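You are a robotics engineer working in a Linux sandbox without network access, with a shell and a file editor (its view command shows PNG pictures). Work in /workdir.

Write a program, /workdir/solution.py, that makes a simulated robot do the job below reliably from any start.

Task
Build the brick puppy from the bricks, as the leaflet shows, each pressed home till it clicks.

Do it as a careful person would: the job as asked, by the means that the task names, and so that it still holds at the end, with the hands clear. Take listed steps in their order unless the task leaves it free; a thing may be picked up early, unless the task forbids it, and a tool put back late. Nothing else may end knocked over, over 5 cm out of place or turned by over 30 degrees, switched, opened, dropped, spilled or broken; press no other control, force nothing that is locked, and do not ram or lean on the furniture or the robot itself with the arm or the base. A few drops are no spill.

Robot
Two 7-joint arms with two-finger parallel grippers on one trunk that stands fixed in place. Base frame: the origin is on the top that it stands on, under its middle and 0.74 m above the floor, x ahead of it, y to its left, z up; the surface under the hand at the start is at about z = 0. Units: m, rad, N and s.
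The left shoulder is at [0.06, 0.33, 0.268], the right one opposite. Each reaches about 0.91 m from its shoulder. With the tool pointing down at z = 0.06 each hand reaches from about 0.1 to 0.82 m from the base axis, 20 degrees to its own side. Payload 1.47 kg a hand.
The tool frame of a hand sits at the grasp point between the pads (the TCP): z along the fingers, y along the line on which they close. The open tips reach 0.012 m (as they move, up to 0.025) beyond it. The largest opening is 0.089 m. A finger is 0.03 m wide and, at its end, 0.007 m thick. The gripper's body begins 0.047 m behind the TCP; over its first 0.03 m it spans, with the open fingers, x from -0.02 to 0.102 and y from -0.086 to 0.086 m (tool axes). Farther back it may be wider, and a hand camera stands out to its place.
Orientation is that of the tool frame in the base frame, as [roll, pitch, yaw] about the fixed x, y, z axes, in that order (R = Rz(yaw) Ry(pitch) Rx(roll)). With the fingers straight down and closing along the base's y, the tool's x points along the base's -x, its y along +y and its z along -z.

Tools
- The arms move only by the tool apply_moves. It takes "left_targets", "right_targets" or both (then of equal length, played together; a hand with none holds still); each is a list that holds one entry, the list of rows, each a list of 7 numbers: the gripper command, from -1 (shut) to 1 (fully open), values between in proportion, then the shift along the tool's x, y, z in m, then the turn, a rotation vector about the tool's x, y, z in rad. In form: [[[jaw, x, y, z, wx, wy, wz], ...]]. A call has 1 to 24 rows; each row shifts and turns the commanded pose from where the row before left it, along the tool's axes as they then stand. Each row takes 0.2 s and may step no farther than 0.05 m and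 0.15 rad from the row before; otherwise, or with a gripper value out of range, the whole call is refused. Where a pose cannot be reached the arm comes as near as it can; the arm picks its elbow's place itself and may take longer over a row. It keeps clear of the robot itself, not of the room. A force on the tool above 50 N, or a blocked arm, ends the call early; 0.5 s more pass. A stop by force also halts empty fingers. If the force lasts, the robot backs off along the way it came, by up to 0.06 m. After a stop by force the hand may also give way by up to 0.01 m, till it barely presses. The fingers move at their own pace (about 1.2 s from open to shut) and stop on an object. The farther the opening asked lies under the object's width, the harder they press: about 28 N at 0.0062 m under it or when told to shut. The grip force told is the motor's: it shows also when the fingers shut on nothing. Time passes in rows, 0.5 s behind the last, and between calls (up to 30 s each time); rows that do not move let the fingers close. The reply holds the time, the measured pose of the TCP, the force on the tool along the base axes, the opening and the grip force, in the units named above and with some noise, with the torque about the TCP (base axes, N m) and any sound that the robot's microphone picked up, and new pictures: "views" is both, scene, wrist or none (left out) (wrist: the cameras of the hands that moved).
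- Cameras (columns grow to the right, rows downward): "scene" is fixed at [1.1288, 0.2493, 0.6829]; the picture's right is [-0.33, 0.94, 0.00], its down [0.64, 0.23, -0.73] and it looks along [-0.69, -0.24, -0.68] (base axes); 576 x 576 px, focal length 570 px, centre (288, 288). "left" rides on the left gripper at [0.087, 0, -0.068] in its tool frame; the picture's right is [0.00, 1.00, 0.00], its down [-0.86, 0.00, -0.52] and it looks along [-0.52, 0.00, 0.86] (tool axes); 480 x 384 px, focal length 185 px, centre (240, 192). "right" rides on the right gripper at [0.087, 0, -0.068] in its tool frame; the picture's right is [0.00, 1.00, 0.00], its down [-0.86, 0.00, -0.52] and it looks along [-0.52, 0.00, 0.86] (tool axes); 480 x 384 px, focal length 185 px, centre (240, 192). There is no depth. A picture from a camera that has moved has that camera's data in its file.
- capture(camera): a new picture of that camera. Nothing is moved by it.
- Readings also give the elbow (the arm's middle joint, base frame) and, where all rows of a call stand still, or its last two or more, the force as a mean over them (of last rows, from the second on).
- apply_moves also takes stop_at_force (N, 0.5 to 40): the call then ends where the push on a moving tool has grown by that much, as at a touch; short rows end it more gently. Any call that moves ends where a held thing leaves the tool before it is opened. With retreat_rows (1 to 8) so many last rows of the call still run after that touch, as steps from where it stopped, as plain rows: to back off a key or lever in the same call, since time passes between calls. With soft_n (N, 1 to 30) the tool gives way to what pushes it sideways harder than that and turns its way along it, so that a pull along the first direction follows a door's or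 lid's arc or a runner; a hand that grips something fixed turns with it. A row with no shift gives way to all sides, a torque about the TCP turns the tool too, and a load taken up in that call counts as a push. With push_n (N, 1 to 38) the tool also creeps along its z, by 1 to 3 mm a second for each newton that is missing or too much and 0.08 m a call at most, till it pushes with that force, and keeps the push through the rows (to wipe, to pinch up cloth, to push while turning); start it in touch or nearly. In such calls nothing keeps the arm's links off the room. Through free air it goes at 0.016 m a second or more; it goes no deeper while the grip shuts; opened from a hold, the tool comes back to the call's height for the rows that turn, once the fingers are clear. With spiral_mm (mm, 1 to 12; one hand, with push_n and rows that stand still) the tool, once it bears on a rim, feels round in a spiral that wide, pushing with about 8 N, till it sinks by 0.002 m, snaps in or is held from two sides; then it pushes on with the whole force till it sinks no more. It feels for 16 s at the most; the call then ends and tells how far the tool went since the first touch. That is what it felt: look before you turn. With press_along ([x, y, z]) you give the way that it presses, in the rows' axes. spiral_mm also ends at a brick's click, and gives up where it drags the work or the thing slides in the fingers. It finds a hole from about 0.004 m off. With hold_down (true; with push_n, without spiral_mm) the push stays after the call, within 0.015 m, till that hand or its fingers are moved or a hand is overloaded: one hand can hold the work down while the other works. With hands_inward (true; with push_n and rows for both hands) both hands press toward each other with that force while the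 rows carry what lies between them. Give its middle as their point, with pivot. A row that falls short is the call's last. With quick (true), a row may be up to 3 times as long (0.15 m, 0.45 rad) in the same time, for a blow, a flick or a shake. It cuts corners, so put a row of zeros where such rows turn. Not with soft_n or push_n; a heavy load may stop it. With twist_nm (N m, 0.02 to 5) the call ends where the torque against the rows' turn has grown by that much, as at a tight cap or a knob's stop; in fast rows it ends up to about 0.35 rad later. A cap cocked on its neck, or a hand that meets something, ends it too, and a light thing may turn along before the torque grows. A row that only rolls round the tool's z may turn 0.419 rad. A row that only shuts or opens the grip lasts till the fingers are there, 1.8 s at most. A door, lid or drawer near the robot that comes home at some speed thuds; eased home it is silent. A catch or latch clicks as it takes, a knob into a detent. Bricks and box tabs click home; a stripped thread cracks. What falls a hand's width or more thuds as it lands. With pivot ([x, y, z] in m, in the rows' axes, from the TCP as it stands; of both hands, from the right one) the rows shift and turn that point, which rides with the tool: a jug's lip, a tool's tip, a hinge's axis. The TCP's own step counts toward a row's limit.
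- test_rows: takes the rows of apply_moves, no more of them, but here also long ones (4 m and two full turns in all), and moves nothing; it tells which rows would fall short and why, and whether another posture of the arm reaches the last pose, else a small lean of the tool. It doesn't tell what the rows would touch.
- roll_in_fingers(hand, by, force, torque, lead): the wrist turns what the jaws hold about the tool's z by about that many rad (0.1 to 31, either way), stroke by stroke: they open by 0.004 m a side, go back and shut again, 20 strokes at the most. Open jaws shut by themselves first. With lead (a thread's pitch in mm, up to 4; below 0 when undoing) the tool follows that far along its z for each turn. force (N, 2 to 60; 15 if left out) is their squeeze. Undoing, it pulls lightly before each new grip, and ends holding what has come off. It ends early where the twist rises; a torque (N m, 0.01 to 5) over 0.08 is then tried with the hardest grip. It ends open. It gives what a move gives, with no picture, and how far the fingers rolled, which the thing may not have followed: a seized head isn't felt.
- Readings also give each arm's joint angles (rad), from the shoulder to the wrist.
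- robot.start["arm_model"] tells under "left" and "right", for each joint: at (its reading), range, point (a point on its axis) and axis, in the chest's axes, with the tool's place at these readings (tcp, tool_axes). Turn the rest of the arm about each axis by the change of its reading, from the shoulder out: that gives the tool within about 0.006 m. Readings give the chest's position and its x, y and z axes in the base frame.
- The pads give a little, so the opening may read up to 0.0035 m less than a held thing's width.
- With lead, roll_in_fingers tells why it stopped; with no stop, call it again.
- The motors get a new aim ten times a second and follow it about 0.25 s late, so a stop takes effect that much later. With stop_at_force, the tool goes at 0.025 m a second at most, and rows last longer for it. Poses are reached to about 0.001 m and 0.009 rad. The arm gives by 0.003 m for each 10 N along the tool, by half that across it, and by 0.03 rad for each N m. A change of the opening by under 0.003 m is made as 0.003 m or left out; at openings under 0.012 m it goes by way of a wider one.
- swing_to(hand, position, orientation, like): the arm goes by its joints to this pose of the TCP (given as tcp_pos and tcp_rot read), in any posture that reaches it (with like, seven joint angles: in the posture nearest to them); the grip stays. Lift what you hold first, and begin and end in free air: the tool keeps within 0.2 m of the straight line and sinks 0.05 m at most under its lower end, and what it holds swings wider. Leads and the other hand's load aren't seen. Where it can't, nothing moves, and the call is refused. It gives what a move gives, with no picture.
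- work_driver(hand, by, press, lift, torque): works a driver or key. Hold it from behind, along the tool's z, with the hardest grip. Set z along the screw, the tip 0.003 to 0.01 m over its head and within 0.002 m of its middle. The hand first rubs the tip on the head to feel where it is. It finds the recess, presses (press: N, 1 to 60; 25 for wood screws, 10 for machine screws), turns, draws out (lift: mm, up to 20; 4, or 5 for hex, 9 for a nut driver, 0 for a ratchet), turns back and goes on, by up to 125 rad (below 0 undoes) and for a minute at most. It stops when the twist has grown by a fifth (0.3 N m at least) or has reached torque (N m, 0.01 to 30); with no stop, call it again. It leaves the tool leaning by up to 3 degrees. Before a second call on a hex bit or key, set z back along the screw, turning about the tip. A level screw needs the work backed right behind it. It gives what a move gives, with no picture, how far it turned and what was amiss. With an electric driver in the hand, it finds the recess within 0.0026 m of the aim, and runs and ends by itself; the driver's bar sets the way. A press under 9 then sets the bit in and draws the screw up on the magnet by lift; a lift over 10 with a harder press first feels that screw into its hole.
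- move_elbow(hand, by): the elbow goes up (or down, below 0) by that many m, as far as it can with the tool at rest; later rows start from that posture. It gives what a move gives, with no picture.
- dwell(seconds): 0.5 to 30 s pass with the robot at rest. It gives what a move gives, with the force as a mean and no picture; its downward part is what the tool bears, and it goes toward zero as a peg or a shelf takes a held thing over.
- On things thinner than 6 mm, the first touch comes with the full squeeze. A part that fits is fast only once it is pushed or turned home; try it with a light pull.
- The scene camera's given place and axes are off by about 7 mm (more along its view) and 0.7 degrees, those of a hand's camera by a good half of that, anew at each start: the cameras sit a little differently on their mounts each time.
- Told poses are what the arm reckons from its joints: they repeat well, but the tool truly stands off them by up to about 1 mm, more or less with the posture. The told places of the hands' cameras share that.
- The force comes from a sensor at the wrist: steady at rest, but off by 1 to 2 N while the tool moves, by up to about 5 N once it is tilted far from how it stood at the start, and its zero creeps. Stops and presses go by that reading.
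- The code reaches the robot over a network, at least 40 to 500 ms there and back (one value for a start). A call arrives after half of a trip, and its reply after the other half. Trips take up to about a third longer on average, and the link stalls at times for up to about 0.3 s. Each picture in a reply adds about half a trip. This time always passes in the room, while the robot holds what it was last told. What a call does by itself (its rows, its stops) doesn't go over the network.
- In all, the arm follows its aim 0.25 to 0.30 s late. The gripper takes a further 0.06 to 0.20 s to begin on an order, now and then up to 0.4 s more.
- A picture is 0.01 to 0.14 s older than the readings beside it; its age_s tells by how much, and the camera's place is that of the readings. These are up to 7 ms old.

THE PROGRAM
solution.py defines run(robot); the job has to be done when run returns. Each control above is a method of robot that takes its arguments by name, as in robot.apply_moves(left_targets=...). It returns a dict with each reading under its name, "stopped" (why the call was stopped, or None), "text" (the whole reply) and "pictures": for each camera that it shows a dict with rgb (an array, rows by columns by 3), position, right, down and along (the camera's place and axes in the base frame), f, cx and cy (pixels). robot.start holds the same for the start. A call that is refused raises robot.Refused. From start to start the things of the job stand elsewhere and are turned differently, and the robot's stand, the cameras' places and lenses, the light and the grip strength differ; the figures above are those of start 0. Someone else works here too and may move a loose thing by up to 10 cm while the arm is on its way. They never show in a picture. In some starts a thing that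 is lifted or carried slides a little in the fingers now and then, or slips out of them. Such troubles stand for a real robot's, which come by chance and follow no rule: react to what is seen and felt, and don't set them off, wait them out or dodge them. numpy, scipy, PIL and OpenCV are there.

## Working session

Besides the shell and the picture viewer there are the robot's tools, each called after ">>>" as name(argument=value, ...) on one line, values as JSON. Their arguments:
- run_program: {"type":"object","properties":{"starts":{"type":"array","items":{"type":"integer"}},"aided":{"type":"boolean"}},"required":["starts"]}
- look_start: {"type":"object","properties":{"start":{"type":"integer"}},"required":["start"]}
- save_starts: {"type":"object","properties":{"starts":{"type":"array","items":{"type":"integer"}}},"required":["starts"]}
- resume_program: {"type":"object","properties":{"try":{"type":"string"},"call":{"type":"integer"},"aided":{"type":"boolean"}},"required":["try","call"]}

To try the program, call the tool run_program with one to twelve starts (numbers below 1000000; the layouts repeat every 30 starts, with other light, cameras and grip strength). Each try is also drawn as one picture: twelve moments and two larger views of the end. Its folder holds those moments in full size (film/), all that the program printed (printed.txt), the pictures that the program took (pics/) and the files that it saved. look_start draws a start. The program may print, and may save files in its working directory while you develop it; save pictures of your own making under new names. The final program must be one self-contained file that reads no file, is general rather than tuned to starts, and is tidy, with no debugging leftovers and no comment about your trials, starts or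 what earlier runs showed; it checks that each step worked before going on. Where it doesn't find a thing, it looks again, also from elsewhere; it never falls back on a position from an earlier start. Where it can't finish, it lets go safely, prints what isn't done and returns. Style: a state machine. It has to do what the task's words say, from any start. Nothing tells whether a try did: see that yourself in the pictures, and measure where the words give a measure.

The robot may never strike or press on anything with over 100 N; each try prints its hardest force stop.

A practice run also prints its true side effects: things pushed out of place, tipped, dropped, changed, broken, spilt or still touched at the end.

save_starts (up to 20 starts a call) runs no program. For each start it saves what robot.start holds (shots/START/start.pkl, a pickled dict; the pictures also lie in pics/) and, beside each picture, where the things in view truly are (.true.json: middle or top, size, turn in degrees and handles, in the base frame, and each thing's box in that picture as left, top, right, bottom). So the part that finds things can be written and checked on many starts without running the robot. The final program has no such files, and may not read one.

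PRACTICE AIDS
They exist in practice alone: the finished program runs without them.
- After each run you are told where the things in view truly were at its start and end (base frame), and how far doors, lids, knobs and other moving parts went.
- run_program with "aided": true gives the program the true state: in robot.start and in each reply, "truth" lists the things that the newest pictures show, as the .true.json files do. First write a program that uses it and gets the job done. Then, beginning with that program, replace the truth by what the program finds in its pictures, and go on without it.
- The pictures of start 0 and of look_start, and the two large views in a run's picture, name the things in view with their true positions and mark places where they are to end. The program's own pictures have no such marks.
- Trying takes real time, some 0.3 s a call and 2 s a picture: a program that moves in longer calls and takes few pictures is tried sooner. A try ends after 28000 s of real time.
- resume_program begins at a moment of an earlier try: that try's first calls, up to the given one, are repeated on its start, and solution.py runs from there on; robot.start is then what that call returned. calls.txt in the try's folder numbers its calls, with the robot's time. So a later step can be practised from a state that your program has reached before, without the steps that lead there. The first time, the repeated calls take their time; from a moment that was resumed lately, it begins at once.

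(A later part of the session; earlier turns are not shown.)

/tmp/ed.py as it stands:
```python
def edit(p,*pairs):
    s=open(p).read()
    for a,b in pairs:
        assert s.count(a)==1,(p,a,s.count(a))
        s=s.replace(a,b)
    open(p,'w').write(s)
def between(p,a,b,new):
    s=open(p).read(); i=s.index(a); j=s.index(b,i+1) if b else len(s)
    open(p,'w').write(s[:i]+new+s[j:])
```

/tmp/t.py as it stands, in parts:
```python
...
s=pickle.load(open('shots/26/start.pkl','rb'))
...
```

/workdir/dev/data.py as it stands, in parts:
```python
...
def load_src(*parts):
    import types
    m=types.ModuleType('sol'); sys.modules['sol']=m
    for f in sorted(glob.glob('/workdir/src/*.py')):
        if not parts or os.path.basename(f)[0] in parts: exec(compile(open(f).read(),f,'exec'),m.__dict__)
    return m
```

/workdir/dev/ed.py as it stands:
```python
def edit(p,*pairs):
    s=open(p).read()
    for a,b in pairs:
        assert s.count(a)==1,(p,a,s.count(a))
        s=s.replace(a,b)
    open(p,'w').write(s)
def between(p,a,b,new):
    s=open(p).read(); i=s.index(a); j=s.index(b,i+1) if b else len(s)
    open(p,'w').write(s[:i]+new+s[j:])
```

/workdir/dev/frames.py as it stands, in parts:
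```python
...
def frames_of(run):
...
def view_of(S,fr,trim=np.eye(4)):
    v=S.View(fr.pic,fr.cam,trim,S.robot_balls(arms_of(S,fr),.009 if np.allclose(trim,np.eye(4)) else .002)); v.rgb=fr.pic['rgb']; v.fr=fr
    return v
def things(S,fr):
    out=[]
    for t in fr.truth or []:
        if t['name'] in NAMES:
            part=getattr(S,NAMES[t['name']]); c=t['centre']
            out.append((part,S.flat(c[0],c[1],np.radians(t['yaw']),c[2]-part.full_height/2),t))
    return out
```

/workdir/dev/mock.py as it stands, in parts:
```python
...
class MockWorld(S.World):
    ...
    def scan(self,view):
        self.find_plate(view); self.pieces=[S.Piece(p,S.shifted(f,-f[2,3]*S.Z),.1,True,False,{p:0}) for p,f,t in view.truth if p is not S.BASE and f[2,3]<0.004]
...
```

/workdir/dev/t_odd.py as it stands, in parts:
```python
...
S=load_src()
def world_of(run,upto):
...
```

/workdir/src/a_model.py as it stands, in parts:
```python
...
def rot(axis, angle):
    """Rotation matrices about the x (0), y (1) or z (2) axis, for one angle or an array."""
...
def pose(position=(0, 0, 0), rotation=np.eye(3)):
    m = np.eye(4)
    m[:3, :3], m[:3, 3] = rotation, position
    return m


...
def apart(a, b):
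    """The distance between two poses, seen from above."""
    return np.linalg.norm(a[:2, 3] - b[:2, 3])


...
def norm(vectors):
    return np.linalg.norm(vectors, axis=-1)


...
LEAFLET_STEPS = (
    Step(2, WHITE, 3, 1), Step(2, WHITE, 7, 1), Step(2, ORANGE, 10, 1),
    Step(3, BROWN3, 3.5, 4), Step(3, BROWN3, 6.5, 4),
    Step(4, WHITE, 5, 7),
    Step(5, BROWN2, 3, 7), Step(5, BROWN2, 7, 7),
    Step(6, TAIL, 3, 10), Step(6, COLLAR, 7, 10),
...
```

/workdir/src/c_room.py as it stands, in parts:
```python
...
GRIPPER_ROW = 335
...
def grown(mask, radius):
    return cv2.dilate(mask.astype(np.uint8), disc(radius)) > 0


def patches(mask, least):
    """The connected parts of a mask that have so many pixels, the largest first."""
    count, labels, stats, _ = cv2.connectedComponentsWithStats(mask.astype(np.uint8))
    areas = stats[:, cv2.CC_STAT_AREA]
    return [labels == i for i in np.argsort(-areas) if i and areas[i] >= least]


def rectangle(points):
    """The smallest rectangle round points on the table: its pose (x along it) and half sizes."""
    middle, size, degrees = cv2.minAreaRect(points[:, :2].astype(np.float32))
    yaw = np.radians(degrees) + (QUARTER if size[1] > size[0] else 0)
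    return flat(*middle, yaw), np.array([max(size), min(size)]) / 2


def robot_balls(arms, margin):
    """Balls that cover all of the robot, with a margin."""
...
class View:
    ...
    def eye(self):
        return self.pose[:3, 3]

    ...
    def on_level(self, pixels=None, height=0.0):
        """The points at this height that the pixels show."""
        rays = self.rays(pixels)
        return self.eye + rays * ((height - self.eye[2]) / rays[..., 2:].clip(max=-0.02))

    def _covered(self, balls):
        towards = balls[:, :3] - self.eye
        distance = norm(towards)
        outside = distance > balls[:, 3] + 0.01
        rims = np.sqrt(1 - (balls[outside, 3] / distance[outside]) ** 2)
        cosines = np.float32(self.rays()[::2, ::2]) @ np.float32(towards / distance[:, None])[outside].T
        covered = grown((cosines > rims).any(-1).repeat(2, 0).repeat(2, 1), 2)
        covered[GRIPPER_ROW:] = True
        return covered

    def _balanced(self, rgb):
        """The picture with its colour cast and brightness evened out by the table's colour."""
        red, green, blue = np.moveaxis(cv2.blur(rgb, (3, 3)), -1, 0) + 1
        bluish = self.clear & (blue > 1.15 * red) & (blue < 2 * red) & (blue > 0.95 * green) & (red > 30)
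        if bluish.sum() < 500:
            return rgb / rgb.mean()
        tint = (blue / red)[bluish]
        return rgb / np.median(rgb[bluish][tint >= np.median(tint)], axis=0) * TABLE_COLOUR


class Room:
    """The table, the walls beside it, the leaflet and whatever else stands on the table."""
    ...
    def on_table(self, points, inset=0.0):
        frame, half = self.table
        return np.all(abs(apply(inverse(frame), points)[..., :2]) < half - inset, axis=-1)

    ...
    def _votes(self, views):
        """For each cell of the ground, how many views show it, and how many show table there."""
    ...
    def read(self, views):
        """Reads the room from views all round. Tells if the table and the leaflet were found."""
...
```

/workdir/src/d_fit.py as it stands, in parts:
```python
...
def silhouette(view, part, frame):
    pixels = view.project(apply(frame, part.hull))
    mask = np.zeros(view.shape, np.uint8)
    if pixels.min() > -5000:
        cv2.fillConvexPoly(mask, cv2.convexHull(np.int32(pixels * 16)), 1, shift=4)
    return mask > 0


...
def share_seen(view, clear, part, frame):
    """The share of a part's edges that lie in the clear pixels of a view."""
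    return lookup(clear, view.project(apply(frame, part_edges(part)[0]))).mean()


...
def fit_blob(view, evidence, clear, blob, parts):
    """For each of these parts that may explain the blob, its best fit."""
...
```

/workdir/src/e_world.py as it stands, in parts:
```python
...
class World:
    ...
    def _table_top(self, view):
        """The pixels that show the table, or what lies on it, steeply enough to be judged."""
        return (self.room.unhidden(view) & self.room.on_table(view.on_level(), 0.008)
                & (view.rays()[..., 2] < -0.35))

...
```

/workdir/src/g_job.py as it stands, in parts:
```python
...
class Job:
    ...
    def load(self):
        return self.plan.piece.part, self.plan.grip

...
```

```bash
cd /workdir/dev; export OMP_NUM_THREADS=1; sed -n '660,680p;708,775p' ../runs/025_start116/notes.txt | cut -c1-200; cat snap.py | head -40
```

```text
SAW find_plate (array([ 0.4428, -0.0293,  0.0085]), np.float64(1.7808))
SAW scan []
STATE CHOOSE 8 white slope cpu 192 
STATE SEARCH 8 white slope cpu 192 
  #376 swing right 769.3  [0.6174, -0.0674, 0.5915] F [0.1, 0.0, -0.3] w 0.0888 
  #377 swing right 771.1  [0.4864, -0.2577, 0.657] F [-0.3, -0.2, -0.4] w 0.0888 
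  #378 swing right 772.9  [0.4796, -0.3302, 0.4277] F [0.2, -0.2, -0.1] w 0.0888 
  #379 swing left 774.9  [-0.2818, 0.1203, 0.3038] F [0.0, 0.9, 0.4] w 0.0464 
  #380 swing left 777.2  [-0.1562, 0.275, 0.4341] F [-0.2, 0.6, 0.4] w 0.0464 
  #381 swing left 781.4  [0.0591, 0.374, 0.4645] F [-0.1, 0.9, 0.7] w 0.0464 
  #382 swing left 784.1  [-0.1742, 0.3787, 0.3478] F [-0.2, 0.7, 0.2] w 0.0464 
  #383 REFUSED swing_to it found no way there; nothing moved
  #384 swing left 785.4  [-0.202, 0.3267, 0.3125] F [-0.2, 0.6, -0.1] w 0.0464 
  #385 swing left 786.5  [-0.2112, 0.2621, 0.28] F [-0.1, 0.9, 0.1] w 0.0464 
  #386 swing left 787.7  [-0.1995, 0.1899, 0.2536] F [0.2, 0.9, -0.1] w 0.0464 
  #387 REFUSED swing_to it found no way there; nothing moved
  #388 swing right 790.4  [0.4795, -0.3299, 0.4284] F [0.2, 0.0, -0.3] w 0.0888 
  #389 swing left 792.5  [-0.1428, 0.2064, 0.3408] F [0.1, 0.8, -0.4] w 0.0464 
  #390 swing left 793.7  [-0.1321, 0.2355, 0.4371] F [0.1, 0.6, -0.5] w 0.0464 
  #391 swing left 795.1  [-0.0574, 0.2882, 0.4794] F [0.2, 0.8, -0.1] w 0.0464 
  #392 swing left 799.0  [-0.0275, 0.4088, 0.4667] F [0.1, 0.8, 0.1] w 0.0464 
SAW find_plate (array([ 0.4465, -0.0275, -0.    ]), np.float64(1.782))
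SAW scan [('brown 2x4 brick', -0.264, -0.316, 0.0)]
STATE CHOOSE 8 white slope cpu 207 
STATE SEARCH 8 white slope cpu 207 
  #412 swing left 844.9  [0.4207, 0.0379, 0.1903] F [-0.4, 0.9, 0.3] w 0.0464 
  #413 swing left 847.4  [0.5991, 0.2403, 0.1802] F [-0.1, 0.6, 0.2] w 0.0464 
  #414 apply left 848.3  [0.5992, 0.2404, 0.1801] F [-0.1, 0.7, 0.2] w 0.0464 
SAW find_plate (array([ 0.4476, -0.0298, -0.    ]), np.float64(1.7759))
SAW scan [('white slope', 0.09, 0.213, 0.0)]
STATE CHOOSE 8 white slope cpu 208 
STATE APPROACH 8 white slope cpu 210 
  #415 swing left 852.4  [0.2893, 0.0824, 0.1536] F [0.1, 1.4, 0.0] w 0.0464 
  #416 swing left 854.8  [0.0899, 0.2088, 0.1069] F [0.3, 0.9, -0.3] w 0.0464 
  #417 apply left 855.6  [0.0899, 0.2087, 0.107] F [0.4, 0.9, -0.4] w 0.0464 
SAW find_plate None
SAW scan []
STATE INSPECT 8 white slope cpu 210 
  #418 swing left 857.9  [0.1969, 0.2504, 0.1681] F [0.2, 0.7, -0.4] w 0.0464 
  #419 swing left 859.8  [0.2212, 0.3797, 0.2349] F [0.2, 0.8, 0.1] w 0.0464 
  #420 swing left 861.6  [0.1254, 0.4697, 0.3004] F [0.1, 0.7, 0.3] w 0.0464 
  #421 apply left 862.5  [0.1257, 0.4697, 0.3002] F [0.1, 0.8, 0.2] w 0.0464 
  #422 swing left 864.5  [0.1981, 0.3845, 0.3071] F [0.0, 0.8, 0.2] w 0.0464 
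  #423 swing left 866.5  [0.193, 0.2783, 0.3136] F [0.1, 0.9, 0.2] w 0.0464 
  #424 swing left 868.3  [0.1204, 0.2079, 0.3205] F [0.0, 0.8, 0.4] w 0.0464 
  #425 swing left 869.8  [0.1202, 0.2082, 0.1599] F [-0.1, 0.9, 0.2] w 0.0464 
  #426 apply left 870.7  [0.1203, 0.2081, 0.1604] F [-0.1, 0.8, 0.2] w 0.0464 
  #427 swing left 872.5  [0.1205, 0.2078, 0.3202] F [0.2, 1.0, -0.1] w 0.0464 
  #428 swing left 875.5  [0.0824, 0.1528, 0.16] F [0.1, 0.7, 0.4] w 0.0464 
  #429 apply left 876.4  [0.0825, 0.1527, 0.1603] F [0.1, 0.8, 0.3] w 0.0464 
  #430 swing left 878.6  [0.1503, 0.2041, 0.1596] F [0.1, 0.6, 0.1] w 0.0464 
  #431 apply left 879.5  [0.1502, 0.2037, 0.1599] F [0.0, 0.7, 0.3] w 0.0464 
SAW find_plate (array([ 0.4498, -0.0285,  0.    ]), np.float64(1.7718))
SAW scan []
SAW find_plate None
SAW scan [('white slope', 0.097, 0.217, 0.0)]
SAW find_plate None
SAW scan []
SAW find_plate None
SAW scan [('white slope', 0.094, 0.217, 0.0)]
INSPECTED 4 white slope [0.09  0.213 0.   ] stray None true []
STATE CHOOSE 8 white slope cpu 219 
STATE APPROACH 8 white slope cpu 220 
  #432 swing left 891.0  [0.0937, 0.2139, 0.1068] F [0.4, 0.6, -0.2] w 0.0464 
  #433 apply left 891.9  [0.0937, 0.2139, 0.1069] F [0.4, 0.7, -0.1] w 0.0464 
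SAW find_plate None
SAW scan []
STATE CHOOSE 8 white slope cpu 220 
STATE SEARCH 8 white slope cpu 220 
  #434 swing left 894.4  [0.2092, 0.1615, 0.1416] F [0.2, 0.9, 0.1] w 0.0464 
  #435 swing left 896.7  [0.3795, 0.2393, 0.1793] F [0.0, 0.7, 0.2] w 0.0464 
  #436 apply left 897.6  [0.3796, 0.2393, 0.1794] F [0.1, 0.8, 0.2] w 0.0464 
SAW find_plate (array([ 0.4484, -0.0296,  0.0001]), np.float64(1.7778))
SAW scan [('brown tile', 0.4, 0.123, 0.0), ('white slope', 0.1, 0.215, 0.0)]
STATE CHOOSE 8 white slope cpu 222 
STATE APPROACH 8 white slope cpu 223 
  #437 swing left 902.1  [0.2111, 0.1606, 0.1306] F [0.2, 0.6, 0.0] w 0.0464 
  #438 swing left 903.6  [0.0987, 0.2121, 0.1067] F [0.4, 0.7, -0.6] w 0.0464 
  #439 apply left 904.5  [0.0989, 0.2116, 0.1068] F [0.4, 0.9, -0.4] w 0.0464 
SAW find_plate None
SAW scan []
STATE CHOOSE 8 white slope cpu 224 
STATE SEARCH 8 white slope cpu 224 
  #440 swing left 907.2  [0.2138, 0.0833, 0.2034] F [0.4, 0.7, 0.0] w 0.0464 
  #441 swing left 909.1  [0.4191, 0.0841, 0.2977] F [0.2, 0.9, -0.5] w 0.0464 
  #442 swing left 911.0  [0.5997, 0.2399, 0.3806] F [-0.1, 0.6, 0.6] w 0.0464 
  #443 apply left 911.9  [0.5995, 0.2397, 0.38] F [-0.1, 0.7, 0.2] w 0.0464 
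SAW find_plate (array([ 0.447 , -0.0304,  0.0001]), np.float64(1.7796))
SAW scan []
"""snap.py run call : pickles the world as it was at that call, for resumed tries."""
import sys; sys.path.insert(0,'/workdir/dev')
from t_odd import *
run,upto=sys.argv[1],int(sys.argv[2]); F,W=world_of(run,upto); call=0; net=0
for l in open(glob.glob('/workdir/runs/'+run+'*')[0]+'/notes.txt'):
    m=re.match(r'  #(\d+)',l)
    if m: call=int(m.group(1))
    if call>upto: break
    if l.startswith('SAW find_plate (a'):
        v=[float(x) for x in re.findall(r'-?\d+\.\d*(?:e-?\d+)?',l)]; plate=S.flat(v[0],v[1],v[3])
    if l.startswith('STATE'): n=int(l.split()[2])
    m=re.search(r"heard: ([a-z, ]*)",l)
    if m: net+=m.group(1).count('click')-m.group(1).count('pop')
W.plate,W.plate_doubt,W.built,W.pieces=plate,.2,list(S.LEAFLET_STEPS[:n]),[]
for f in F:
    if f.state=='SURVEY': W.scan(view_of(S,f,W.trims.get(f.cam,np.eye(4))))
d=dict(room=vars(W.room),trims=W.trims,plate=plate,n=n,net=net,pieces=[(S.PARTS.index(p.part),p.pose) for p in W.pieces])
open('/workdir/dev/snap_data.py','w').write('_SNAP = %r\n'%pickle.dumps(d)); print(n,net,plate[:3,3],list(W.trims))
```

```bash
cd /workdir/dev; export OMP_NUM_THREADS=1; grep -n "def world_of" -A22 t_odd.py; cat > /tmp/v116.py <<'E'
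import sys; sys.path.insert(0,'/workdir/dev')
from t_odd import *
F,W=world_of('025_start116',417)
out=[]
for c in (417,421,433,429):
    f=[f for f in F if f.call==c][0]; v=view_of(S,f,W.trims.get(f.cam,np.eye(4)))
    top=W._table_top(v); im=v.rgb.copy(); im[~v.clear]=im[~v.clear]*0.5+(120,0,0); im[v.clear&~top]=im[v.clear&~top]*0.5+(0,0,120)
    out.append(im)
cv2.imwrite('/tmp/v.png',np.vstack([np.hstack(out[:2]),np.hstack(out[2:])])[...,::-1])
E
python /tmp/v116.py
```

```text
5:def world_of(run,upto):
6-    "world as at that call: room, trims, plate, built"
7-    F=frames_of(run); W=S.World(arms_of(S,F[1])); W.survey([view_of(S,f) for f in F if f.state=='SURVEY'])
8-    groups=[]
9-    for a,f in zip(F,F[1:]):
10-        if f.state=='CALIBRATE' and f.call<upto:
11-            if a.state!='CALIBRATE' or a.cam!=f.cam: groups.append([])
12-            groups[-1].append(f)
13-    for g in groups:
14-        if g[0].cam in W.trims: continue
15-        W.built=list(S.LEAFLET_STEPS[:g[0].n]); vs=[view_of(S,f) for f in g]
16-        if not W.calibrate(g[0].cam,vs): W.calibrate(g[0].cam,vs[:4]) or W.calibrate(g[0].cam,vs[-4:])
17-    return F,W
18-if __name__=='__main__':
19-    F,W=world_of('016_start42',139); print(list(W.trims))
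20-    fs=[f for f in F if 139<=f.call<=145]; W.built=list(S.LEAFLET_STEPS[:fs[0].n]); V=[view_of(S,f,W.trims[f.cam]) for f in fs]
21-    for v in V: W.scan(v)
22-    part=S.ORANGE; near=np.array([.3,-.27,0]); t=time.time()
23-    I=S.Inspection(V,[W._table_top(v) for v in V],part.colour)
24-    for b in W.placed_structure(): I.explain(*b)
25-    for p in W.pieces:
26-        f=I.fit(p.part,p.pose,S.UPRIGHT_SPREADS); print(p.part.name,p.pose[:3,3],'%.2f %.0f'%(f.outer,f.merit))
27-    print(time.time()-t); t=time.time()
```

View /tmp/v.png

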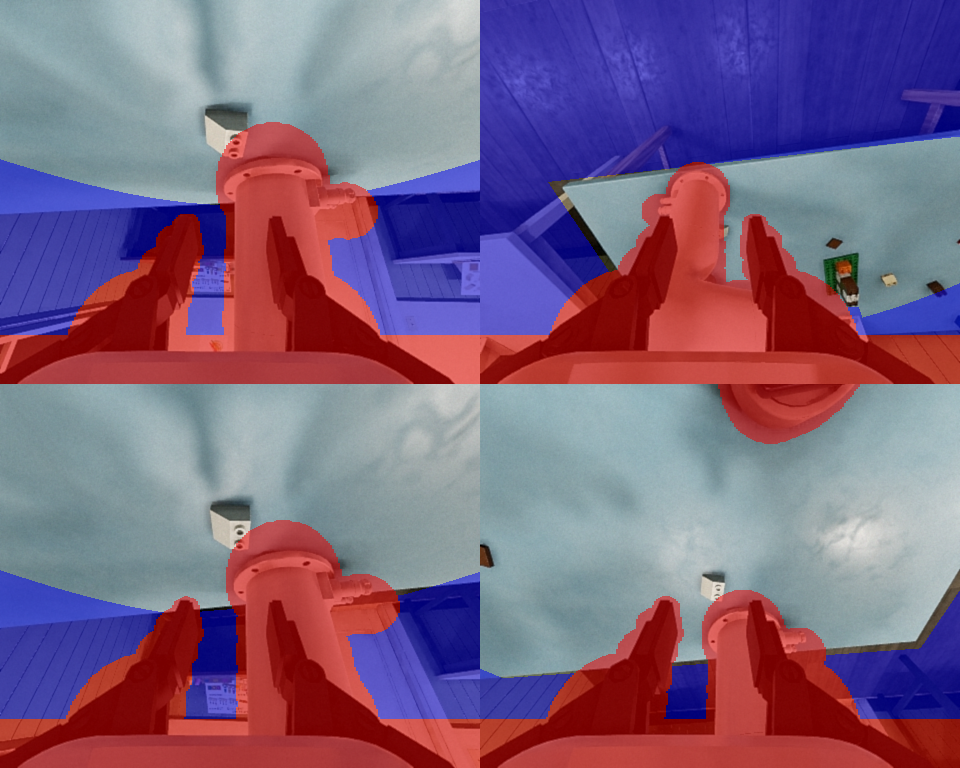

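```bash
cd /workdir/dev; export OMP_NUM_THREADS=1; python - <<'E'
from ed import *
between('/workdir/src/c_room.py','    def _covered(self, balls):','    def _balanced(','''    def _covered(self, balls):
        """The pixels whose rays meet one of the balls before they meet the table."""
        balls = np.float32(balls[norm(balls[:, :3] - self.eye) > balls[:, 3] + 0.01] - np.r_[self.eye, 0])
        rays = np.float32(self.rays()[::2, ::2])
        nearest = rays @ balls[:, :3].T
        inside = nearest ** 2 + (balls[:, 3] ** 2 - norm(balls[:, :3]) ** 2)
        reach = np.where((nearest > 0) & (inside > 0), nearest - np.sqrt(abs(inside)), np.inf).min(-1)
        covered = reach * (-rays[..., 2]).clip(1e-6) < self.eye[2]
        covered = grown(covered.repeat(2, 0).repeat(2, 1), 2)
        covered[GRIPPER_ROW:] = True
        return covered

''')
E
sed -n '/def _covered/,/def _balanced/p' ../src/c_room.py; cat >> /tmp/v116.py <<'E'
W.built=list(S.LEAFLET_STEPS[:8])
for c in (417,433,439,429):
    f=[f for f in F if f.call==c][0]; t=time.time(); v=view_of(S,f,W.trims.get(f.cam,np.eye(4))); t=time.time()-t
    W.scan(v); print(c,t,[(p.part.name,p.pose[:2,3]) for p in W.pieces if p.fresh])
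E
python /tmp/v116.py
```

```text
    def _covered(self, balls):
        """The pixels whose rays meet one of the balls before they meet the table."""
        balls = np.float32(balls[norm(balls[:, :3] - self.eye) > balls[:, 3] + 0.01] - np.r_[self.eye, 0])
        rays = np.float32(self.rays()[::2, ::2])
        nearest = rays @ balls[:, :3].T
        inside = nearest ** 2 + (balls[:, 3] ** 2 - norm(balls[:, :3]) ** 2)
        reach = np.where((nearest > 0) & (inside > 0), nearest - np.sqrt(abs(inside)), np.inf).min(-1)
        covered = reach * (-rays[..., 2]).clip(1e-6) < self.eye[2]
        covered = grown(covered.repeat(2, 0).repeat(2, 1), 2)
        covered[GRIPPER_ROW:] = True
        return covered

    def _balanced(self, rgb):
417 0.2392566204071045 []
433 0.11564373970031738 []
439 0.11543822288513184 []
429 0.11479949951171875 []
```

View /tmp/v.png

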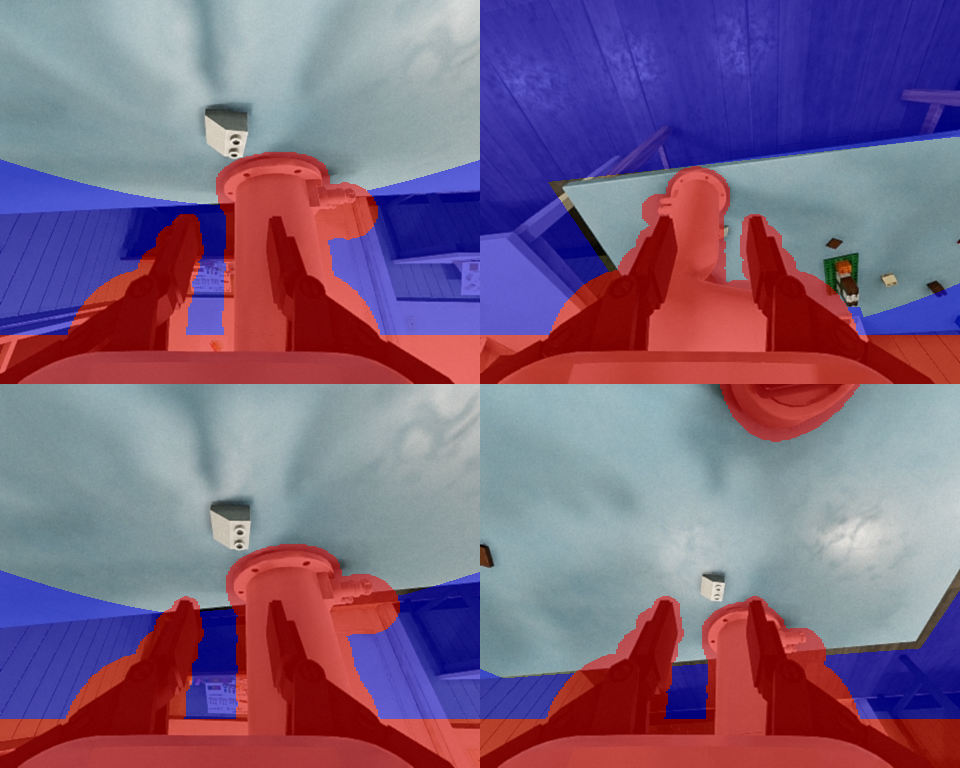

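```bash
cd /workdir/dev; export OMP_NUM_THREADS=1; cat > /tmp/v116b.py <<'E'
import sys; sys.path.insert(0,'/workdir/dev')
from t_odd import *
F,W=world_of('025_start116',417)
W.built=list(S.LEAFLET_STEPS[:8])
out=[]
for c in (417,433,429):
    f=[f for f in F if f.call==c][0]; v=view_of(S,f,W.trims.get(f.cam,np.eye(4)))
    clear=W._table_top(v); ev=v.foreign*(clear&~S.grown(v.green,1))
    im=np.dstack([(ev>0)*ev*255,v.table*100,(ev<0)*-ev*255]).astype(np.uint8)
    out.append(np.hstack([(v.colour*150).clip(0,255).astype(np.uint8),im]))
    blobs=S.patches(cv2.morphologyEx(np.uint8(ev>0),cv2.MORPH_OPEN,np.ones((2,2))),15)
    pa=(S.norm(v.on_level()-v.eye)/v.f)**2
    print(c,[(int(b.sum()),round(pa[b].sum(),5)) for b in blobs])
    wanted=list(dict.fromkeys(s.part for s in S.LEAFLET_STEPS[8:]))
    for b in blobs[:2]:
        print([(x.part.name,round(x.merit),round(x.outer,2),x.pose[:2,3]) for x in S.fit_blob(v,ev,clear,b,wanted)])
cv2.imwrite('/tmp/v.png',np.vstack(out)[...,::-1])
E
python /tmp/v116b.py
```

```text
417 [(263, np.float64(0.00024)), (61, np.float64(5e-05)), (59, np.float64(6e-05)), (25, np.float64(2e-05)), (25, np.float64(2e-05)), (16, np.float64(2e-05))]
[]
[]
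433 [(157, np.float64(0.00015)), (97, np.float64(0.00038)), (85, np.float64(7e-05)), (61, np.float64(0.0002)), (52, np.float64(5e-05)), (49, np.float64(5e-05)), (30, np.float64(3e-05)), (17, np.float64(2e-05))]
[]
[('red 2x2 plate', 28, np.float64(0.84), array([-0.1187,  0.4058])), ('brown tile', 28, np.float64(0.84), array([-0.1187,  0.4058]))]
429 [(1261, np.float64(0.00832)), (244, np.float64(0.00116)), (138, np.float64(0.00031)), (116, np.float64(0.00058)), (20, np.float64(0.00019)), (18, np.float64(0.00016)), (16, np.float64(0.00016))]
[('brown 2x4 brick', 102, np.float64(0.56), array([-0.2659,  0.3085])), ('black 2x4 brick', 102, np.float64(0.56), array([-0.2659,  0.3085]))]
[('white slope', 59, np.float64(0.77), array([0.3962, 0.1242])), ('red 2x2 plate', 52, np.float64(0.68), array([0.3964, 0.1251])), ('brown 2x4 brick', 23, np.float64(0.39), array([0.3916, 0.1097])), ('black 2x4 brick', 23, np.float64(0.39), array([0.3916, 0.1097])), ('beige slope', 59, np.float64(0.77), array([0.3962, 0.1242])), ('brown tile', 55, np.float64(0.76), array([0.396, 0.124]))]
```

View /tmp/v.png

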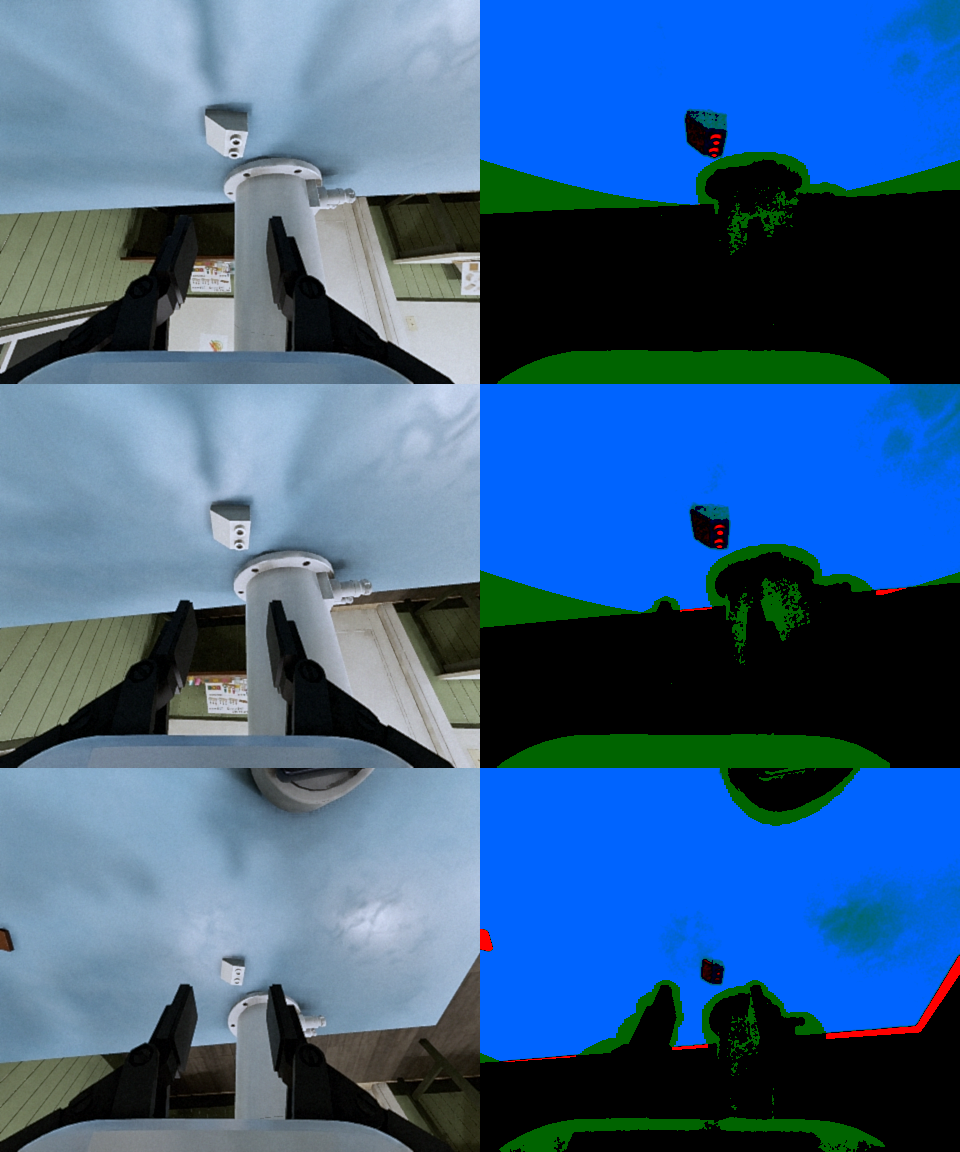

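```bash
cd /workdir/dev; export OMP_NUM_THREADS=1; cat > t_white.py <<'E'
from frames import *
S=load_src('a','b','c','d')
TABLES=pickle.load(open('tables.pkl','rb'))
runs=[d for d in sorted(glob.glob('/workdir/runs/01[5-8]*')+glob.glob('/workdir/runs/02[4-9]*')) if os.path.exists(d+'/log.pkl')]
rows=[]
for d in runs[int(sys.argv[1])::2]:
    F=frames_of(d); i=int(d.split('start')[1]); sv=[f for f in F if f.state=='SURVEY']
    if len(sv)<2: continue
    room=S.Room(); room.read([view_of(S,f) for f in sv]); f0,h0,L=TABLES[i%30]
    vals=[]
    for f in [f for f in F if f.state=='APPROACH'][:14]:
        v=view_of(S,f)
        for p,T,t in things(S,f):
            if p.colour=='white' and t.get('tilt',0)<3 and T[2,3]<0.003 and S.norm(T[:3,3]-v.eye)<0.3:
                m=~S.grown(~S.silhouette(v,p,T),2)&v.clear
                if m.sum()>100: vals.append(np.median(v.blueness[m]))
    rows.append((i,room.table[1],np.array(vals)))
pickle.dump(rows,open(f'/tmp/white{sys.argv[1]}.pkl','wb'))
E
(timeout 550 python t_white.py 0 & timeout 550 python t_white.py 1; wait)
python - <<'E'
import pickle,numpy as np
rows=pickle.load(open('/tmp/white0.pkl','rb'))+pickle.load(open('/tmp/white1.pkl','rb'))
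for i,h,v in sorted(rows,key=lambda r:-r[2].max() if len(r[2]) else 0)[:14]: print(i,h.round(3),len(v),np.percentile(v,[0,50,100]).round(3))
print(np.percentile(np.concatenate([r[2] for r in rows]),[1,10,50,90,99]).round(3))
print([(i,*(h*1000).round().astype(int).tolist()) for i,h,v in rows if abs(h-(.7,.44)).max()>0.012])
print(np.median([h for i,h,v in rows],axis=0))
E
```

```text
121 [0.713 0.44 ] 9 [-0.101 -0.06   0.31 ]
35 [0.709 0.448] 11 [-0.124  0.001  0.254]
79 [0.705 0.444] 11 [-0.091 -0.024  0.246]
115 [0.702 0.445] 6 [-0.049 -0.017  0.159]
118 [0.712 0.45 ] 12 [-0.086  0.022  0.114]
100 [0.698 0.44 ] 13 [-0.133 -0.022  0.081]
116 [0.727 0.445] 9 [-0.134  0.017  0.08 ]
109 [0.702 0.441] 8 [-0.037 -0.023  0.071]
107 [0.702 0.449] 9 [-0.049  0.007  0.059]
43 [0.695 0.436] 8 [-0.121  0.016  0.058]
124 [0.695 0.447] 9 [-0.105  0.023  0.056]
105 [0.704 0.445] 15 [-0.081 -0.005  0.054]
74 [0.709 0.445] 17 [-0.05   0.024  0.054]
103 [0.71  0.442] 10 [-0.168 -0.001  0.049]
[-0.133 -0.075 -0.021  0.033  0.093]
[(40, 712, 447), (121, 713, 440), (108, 714, 444), (116, 727, 445), (118, 712, 450)]
[0.70231819 0.4425    ]
```

```bash
cd /workdir/dev; export OMP_NUM_THREADS=1; cat t_find.py | head -40; cat > /tmp/tb.py <<'E'
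import sys; sys.path.insert(0,'/workdir/dev')
from frames import *
S=load_src('a','b','c')
F=frames_of('025_start116'); V=[view_of(S,f) for f in F if f.state=='SURVEY']; room=S.Room(); room.read(V)
shown,tables=room._votes(V); cells=(tables>0.9)&(tables>0.5*shown)
im=np.dstack([(shown>0.5)*90,room.on_table(S.GROUND)*90,cells*255]).astype(np.uint8)
cv2.imwrite('/tmp/v.png',im[::-1,::-1,::-1][40:-80,100:-100]); print(room.table,len(V))
E
python /tmp/tb.py
```

```text
from t_col import *
def find(v,room,hidden,lyings):
    clear=room.unhidden(v)&~hidden
    ground=v.on_level(); on=room.on_table(ground,0.01)&(v.rays()[...,2]<-.35)
    ev=v.foreign*(clear&on); out=[]
    size=(v.f/np.linalg.norm(ground-v.eye,axis=-1))**2
    todo=S.patches(cv2.morphologyEx(np.uint8(ev>0),cv2.MORPH_OPEN,np.ones((2,2))),15)
    while todo:
        blob=todo.pop(0)
        if (1/size[blob]).sum()<0.0003: continue
        fits=list(S.fit_blob(v,ev,clear,blob,0,lyings))
        if not fits: continue
        best=max(fits,key=lambda f:f.merit)
        cc=S.colour_costs(v,best.mask&clear&~S.grown(~best.mask,1))
        out.append((fits,cc,(best.mask&clear).sum()/best.mask.sum()))
        if best.merit>0 and (best.mask&blob).sum()>10:
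            ev=ev*~S.grown(best.mask,1); todo=S.patches(blob&~S.grown(best.mask,2),15)+todo
    return out
if __name__=='__main__':
  rows=[]; tiles=[]
  for run in sys.argv[2:]:
    F=frames_of(run); room=room_of(F); t0=time.time(); k=0
    for f in F:
        if f.state not in sys.argv[1].split(','): continue
        if f.n>12 and run=='015_start32': continue
        v=view_of(S,f,trims.get((run,f.cam),np.eye(4)) if f.state!='SURVEY' else np.eye(4)); T=things(S,f); k+=1
        hid=np.zeros(v.shape,bool)
        for p,fr,t in T:
            if p is S.BASE or fr[2,3]>.003: hid|=S.silhouette(v,p,fr)
        hid=S.grown(hid,3); clear=room.unhidden(v)&~hid
        out=find(v,room,hid,[(p,S.rests(p)[0]) for p in S.PARTS]); used=set()
        for fits,cc,vis in out:
            b=max(fits,key=lambda x:x.merit-4*cc[x.part.colour]); near=[(i,p,fr) for i,(p,fr,t) in enumerate(T) if p is not S.BASE and fr[2,3]<.003 and S.apart(fr,b.pose)<.025]
            d=np.linalg.norm(b.pose[:3,3]-v.eye)
            if near:
                i,p,fr=near[0]; used.add(i); right=[x for x in fits if x.part is p]; other=[x for x in fits if x.part.shape!=p.shape]
                rows.append(dict(run=run,file=f.file,d=d,vis=vis,true=p.name,got=b.part.name,merit=b.merit,outer=b.outer,cc=cc[b.part.colour],margin=(right[0].merit if right else -99)-max([x.merit for x in other],default=-99),
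                   err=S.apart(fr,b.pose),yaw=abs(S.wrap(S.yaw_of(fr)-S.yaw_of(b.pose),p.period))))
                bad=b.part is not p or rows[-1]['yaw']>.2
            else: rows.append(dict(run=run,file=f.file,d=d,vis=vis,true=None,got=b.part.name,merit=b.merit,outer=b.outer,cc=cc[b.part.colour])); bad=b.outer>.4 and b.merit>10
(array([[-0.9998, -0.0219,  0.    ,  0.4423],
       [ 0.0219, -0.9998,  0.    , -0.04  ],
       [ 0.    ,  0.    ,  1.    ,  0.    ],
       [ 0.    ,  0.    ,  0.    ,  1.    ]]), array([0.7267, 0.4451])) 8
```

View /tmp/v.png

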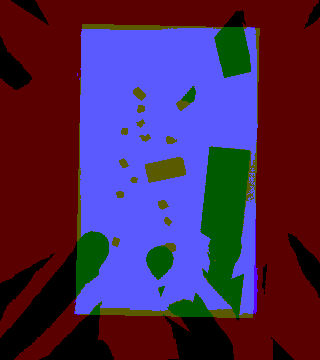

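```bash
cd /workdir/dev; export OMP_NUM_THREADS=1; python - <<'E'
from ed import *
between('/workdir/src/c_room.py','def rectangle(points):','def robot_balls(','''def rectangle(points):
    """The smallest rectangle round nearly all of the points: its pose (x along it) and half sizes."""
    yaws = np.radians(np.arange(0, 180, 0.25))
    low, high = np.quantile(points[::3] @ rot(2, yaws)[:, :, 0].T, (0.002, 0.998), axis=0)
    sizes = np.column_stack([high - low, np.roll(high - low, len(yaws) // 2)])
    best = np.where(sizes[:, 0] >= sizes[:, 1], sizes.prod(1), np.inf).argmin()
    axes = rot(2, yaws[best])
    middle = np.quantile(points @ axes, (0.002, 0.998), axis=0).mean(0)
    return pose(axes @ middle, axes), sizes[best] / 2


''')
E
cat > t_white2.py <<'E'
from t_odd import *
TABLES=pickle.load(open('tables.pkl','rb'))
runs=[d for d in sorted(glob.glob('/workdir/runs/018*')+glob.glob('/workdir/runs/02[4-9]*')) if os.path.exists(d+'/log.pkl')]
for d in runs[int(sys.argv[1])::2]:
    i=int(d.split('start')[1])
    if i==103: continue
    F,W=world_of(d,300); line='%d %s'%(i,(W.room.table[1]*1000).round())
    fs=[f for f in F if f.state=='APPROACH' and f.cam in W.trims and f.n in (0,1,5,8)][:5]+[f for f in F if f.state=='SURVEY'][::3]
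    for knots in ((0,.06,.2),(.02,.11,.2)):
        found=miss=ghost=wrong=0; t0=time.time()
        for f in fs:
            v=view_of(S,f,W.trims.get(f.cam,np.eye(4))); T=things(S,f)
            v.foreign=np.maximum(np.interp(v.blueness,knots,(1,0,-1)),np.interp(v.smooth[...,1],(.12,.42),(1,-1))).astype(np.float32)
            W.built=list(S.LEAFLET_STEPS[:f.n]); W.pieces=[]; pl=[x for p,x,t in T if p is S.BASE]
            if pl and not f.n: W.plate=pl[0]; W.plate_doubt=.2
            W.scan(v); top=W._table_top(v)
            for p,x,t in T:
                if p.colour=='white' and x[2,3]<.003 and S.share_seen(v,top,p,x)>.95 and S.norm(x[:3,3]-v.eye)<.6:
                    m=[q for q in W.pieces if S.apart(q.pose,x)<.025]
                    found+=bool(m); miss+=not m; wrong+=bool(m) and m[0].part is not p
            ghost+=sum(all(S.apart(q.pose,x)>.03 for p,x,t in T) for q in W.pieces)
        line+=' | found %d miss %d wrong %d ghost %d %.0fs'%(found,miss,wrong,ghost,time.time()-t0)
    print(line,flush=True)
E
(timeout 570 python t_white2.py 0 > /tmp/w0.txt 2>&1 & timeout 570 python t_white2.py 1 > /tmp/w1.txt 2>&1; wait); cat /tmp/w0.txt /tmp/w1.txt
```

```text
100 [693. 437.] | found 9 miss 1 wrong 1 ghost 0 16s | found 10 miss 0 wrong 1 ghost 0 15s
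102 [697. 442.] | found 11 miss 0 wrong 4 ghost 4 14s | found 11 miss 0 wrong 2 ghost 4 16s
104 [692. 436.] | found 12 miss 0 wrong 0 ghost 0 19s | found 12 miss 0 wrong 0 ghost 0 25s
96 [690. 437.] | found 12 miss 0 wrong 1 ghost 0 15s | found 12 miss 0 wrong 1 ghost 0 13s
98 [692. 433.] | found 11 miss 0 wrong 3 ghost 0 13s | found 11 miss 0 wrong 3 ghost 0 14s
105 [692. 441.] | found 15 miss 0 wrong 1 ghost 0 17s | found 15 miss 0 wrong 1 ghost 0 26s
107 [697. 439.] | found 10 miss 0 wrong 0 ghost 0 17s | found 10 miss 0 wrong 0 ghost 0 16s
109 [695. 435.] | found 12 miss 0 wrong 0 ghost 0 14s | found 12 miss 0 wrong 0 ghost 0 17s
101 [690. 434.] | found 12 miss 0 wrong 0 ghost 2 18s | found 12 miss 0 wrong 0 ghost 2 16s
95 [698. 437.] | found 10 miss 0 wrong 1 ghost 0 20s | found 10 miss 0 wrong 1 ghost 0 20s
97 [696. 434.] | found 16 miss 0 wrong 0 ghost 0 18s | found 16 miss 0 wrong 0 ghost 0 15s
99 [698. 440.] | found 15 miss 2 wrong 0 ghost 0 16s | found 17 miss 0 wrong 1 ghost 0 17s
106 [695. 438.] | found 8 miss 0 wrong 0 ghost 2 18s | found 8 miss 0 wrong 0 ghost 2 20s
108 [704. 437.] | found 11 miss 0 wrong 1 ghost 0 15s | found 11 miss 0 wrong 1 ghost 0 19s
110 [695. 434.] | found 12 miss 0 wrong 1 ghost 0 17s | found 12 miss 0 wrong 1 ghost 2 18s
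112 [701. 439.] | found 11 miss 0 wrong 1 ghost 0 15s | found 11 miss 0 wrong 1 ghost 0 17s
```

```bash
cd /workdir/dev; cat /tmp/w0.txt /tmp/w1.txt | wc -l; grep -n "foreign" ../src/c_room.py; sed -n '/^def rectangle/,/^def robot_balls/p' ../src/c_room.py; ps aux | grep python | head
```

```text
16
97:        self.foreign = np.maximum(np.interp(self.blueness, (0, 0.06, 0.2), (1, 0, -1)),
def rectangle(points):
    """The smallest rectangle round nearly all of the points: its pose (x along it) and half sizes."""
    yaws = np.radians(np.arange(0, 180, 0.25))
    low, high = np.quantile(points[::3] @ rot(2, yaws)[:, :, 0].T, (0.002, 0.998), axis=0)
    sizes = np.column_stack([high - low, np.roll(high - low, len(yaws) // 2)])
    best = np.where(sizes[:, 0] >= sizes[:, 1], sizes.prod(1), np.inf).argmin()
    axes = rot(2, yaws[best])
    middle = np.quantile(points @ axes, (0.002, 0.998), axis=0).mean(0)
    return pose(axes @ middle, axes), sizes[best] / 2


def robot_balls(arms, margin):
agent     9379  0.0  0.0   4320  2680 ?        S    00:46   0:00 grep python
```

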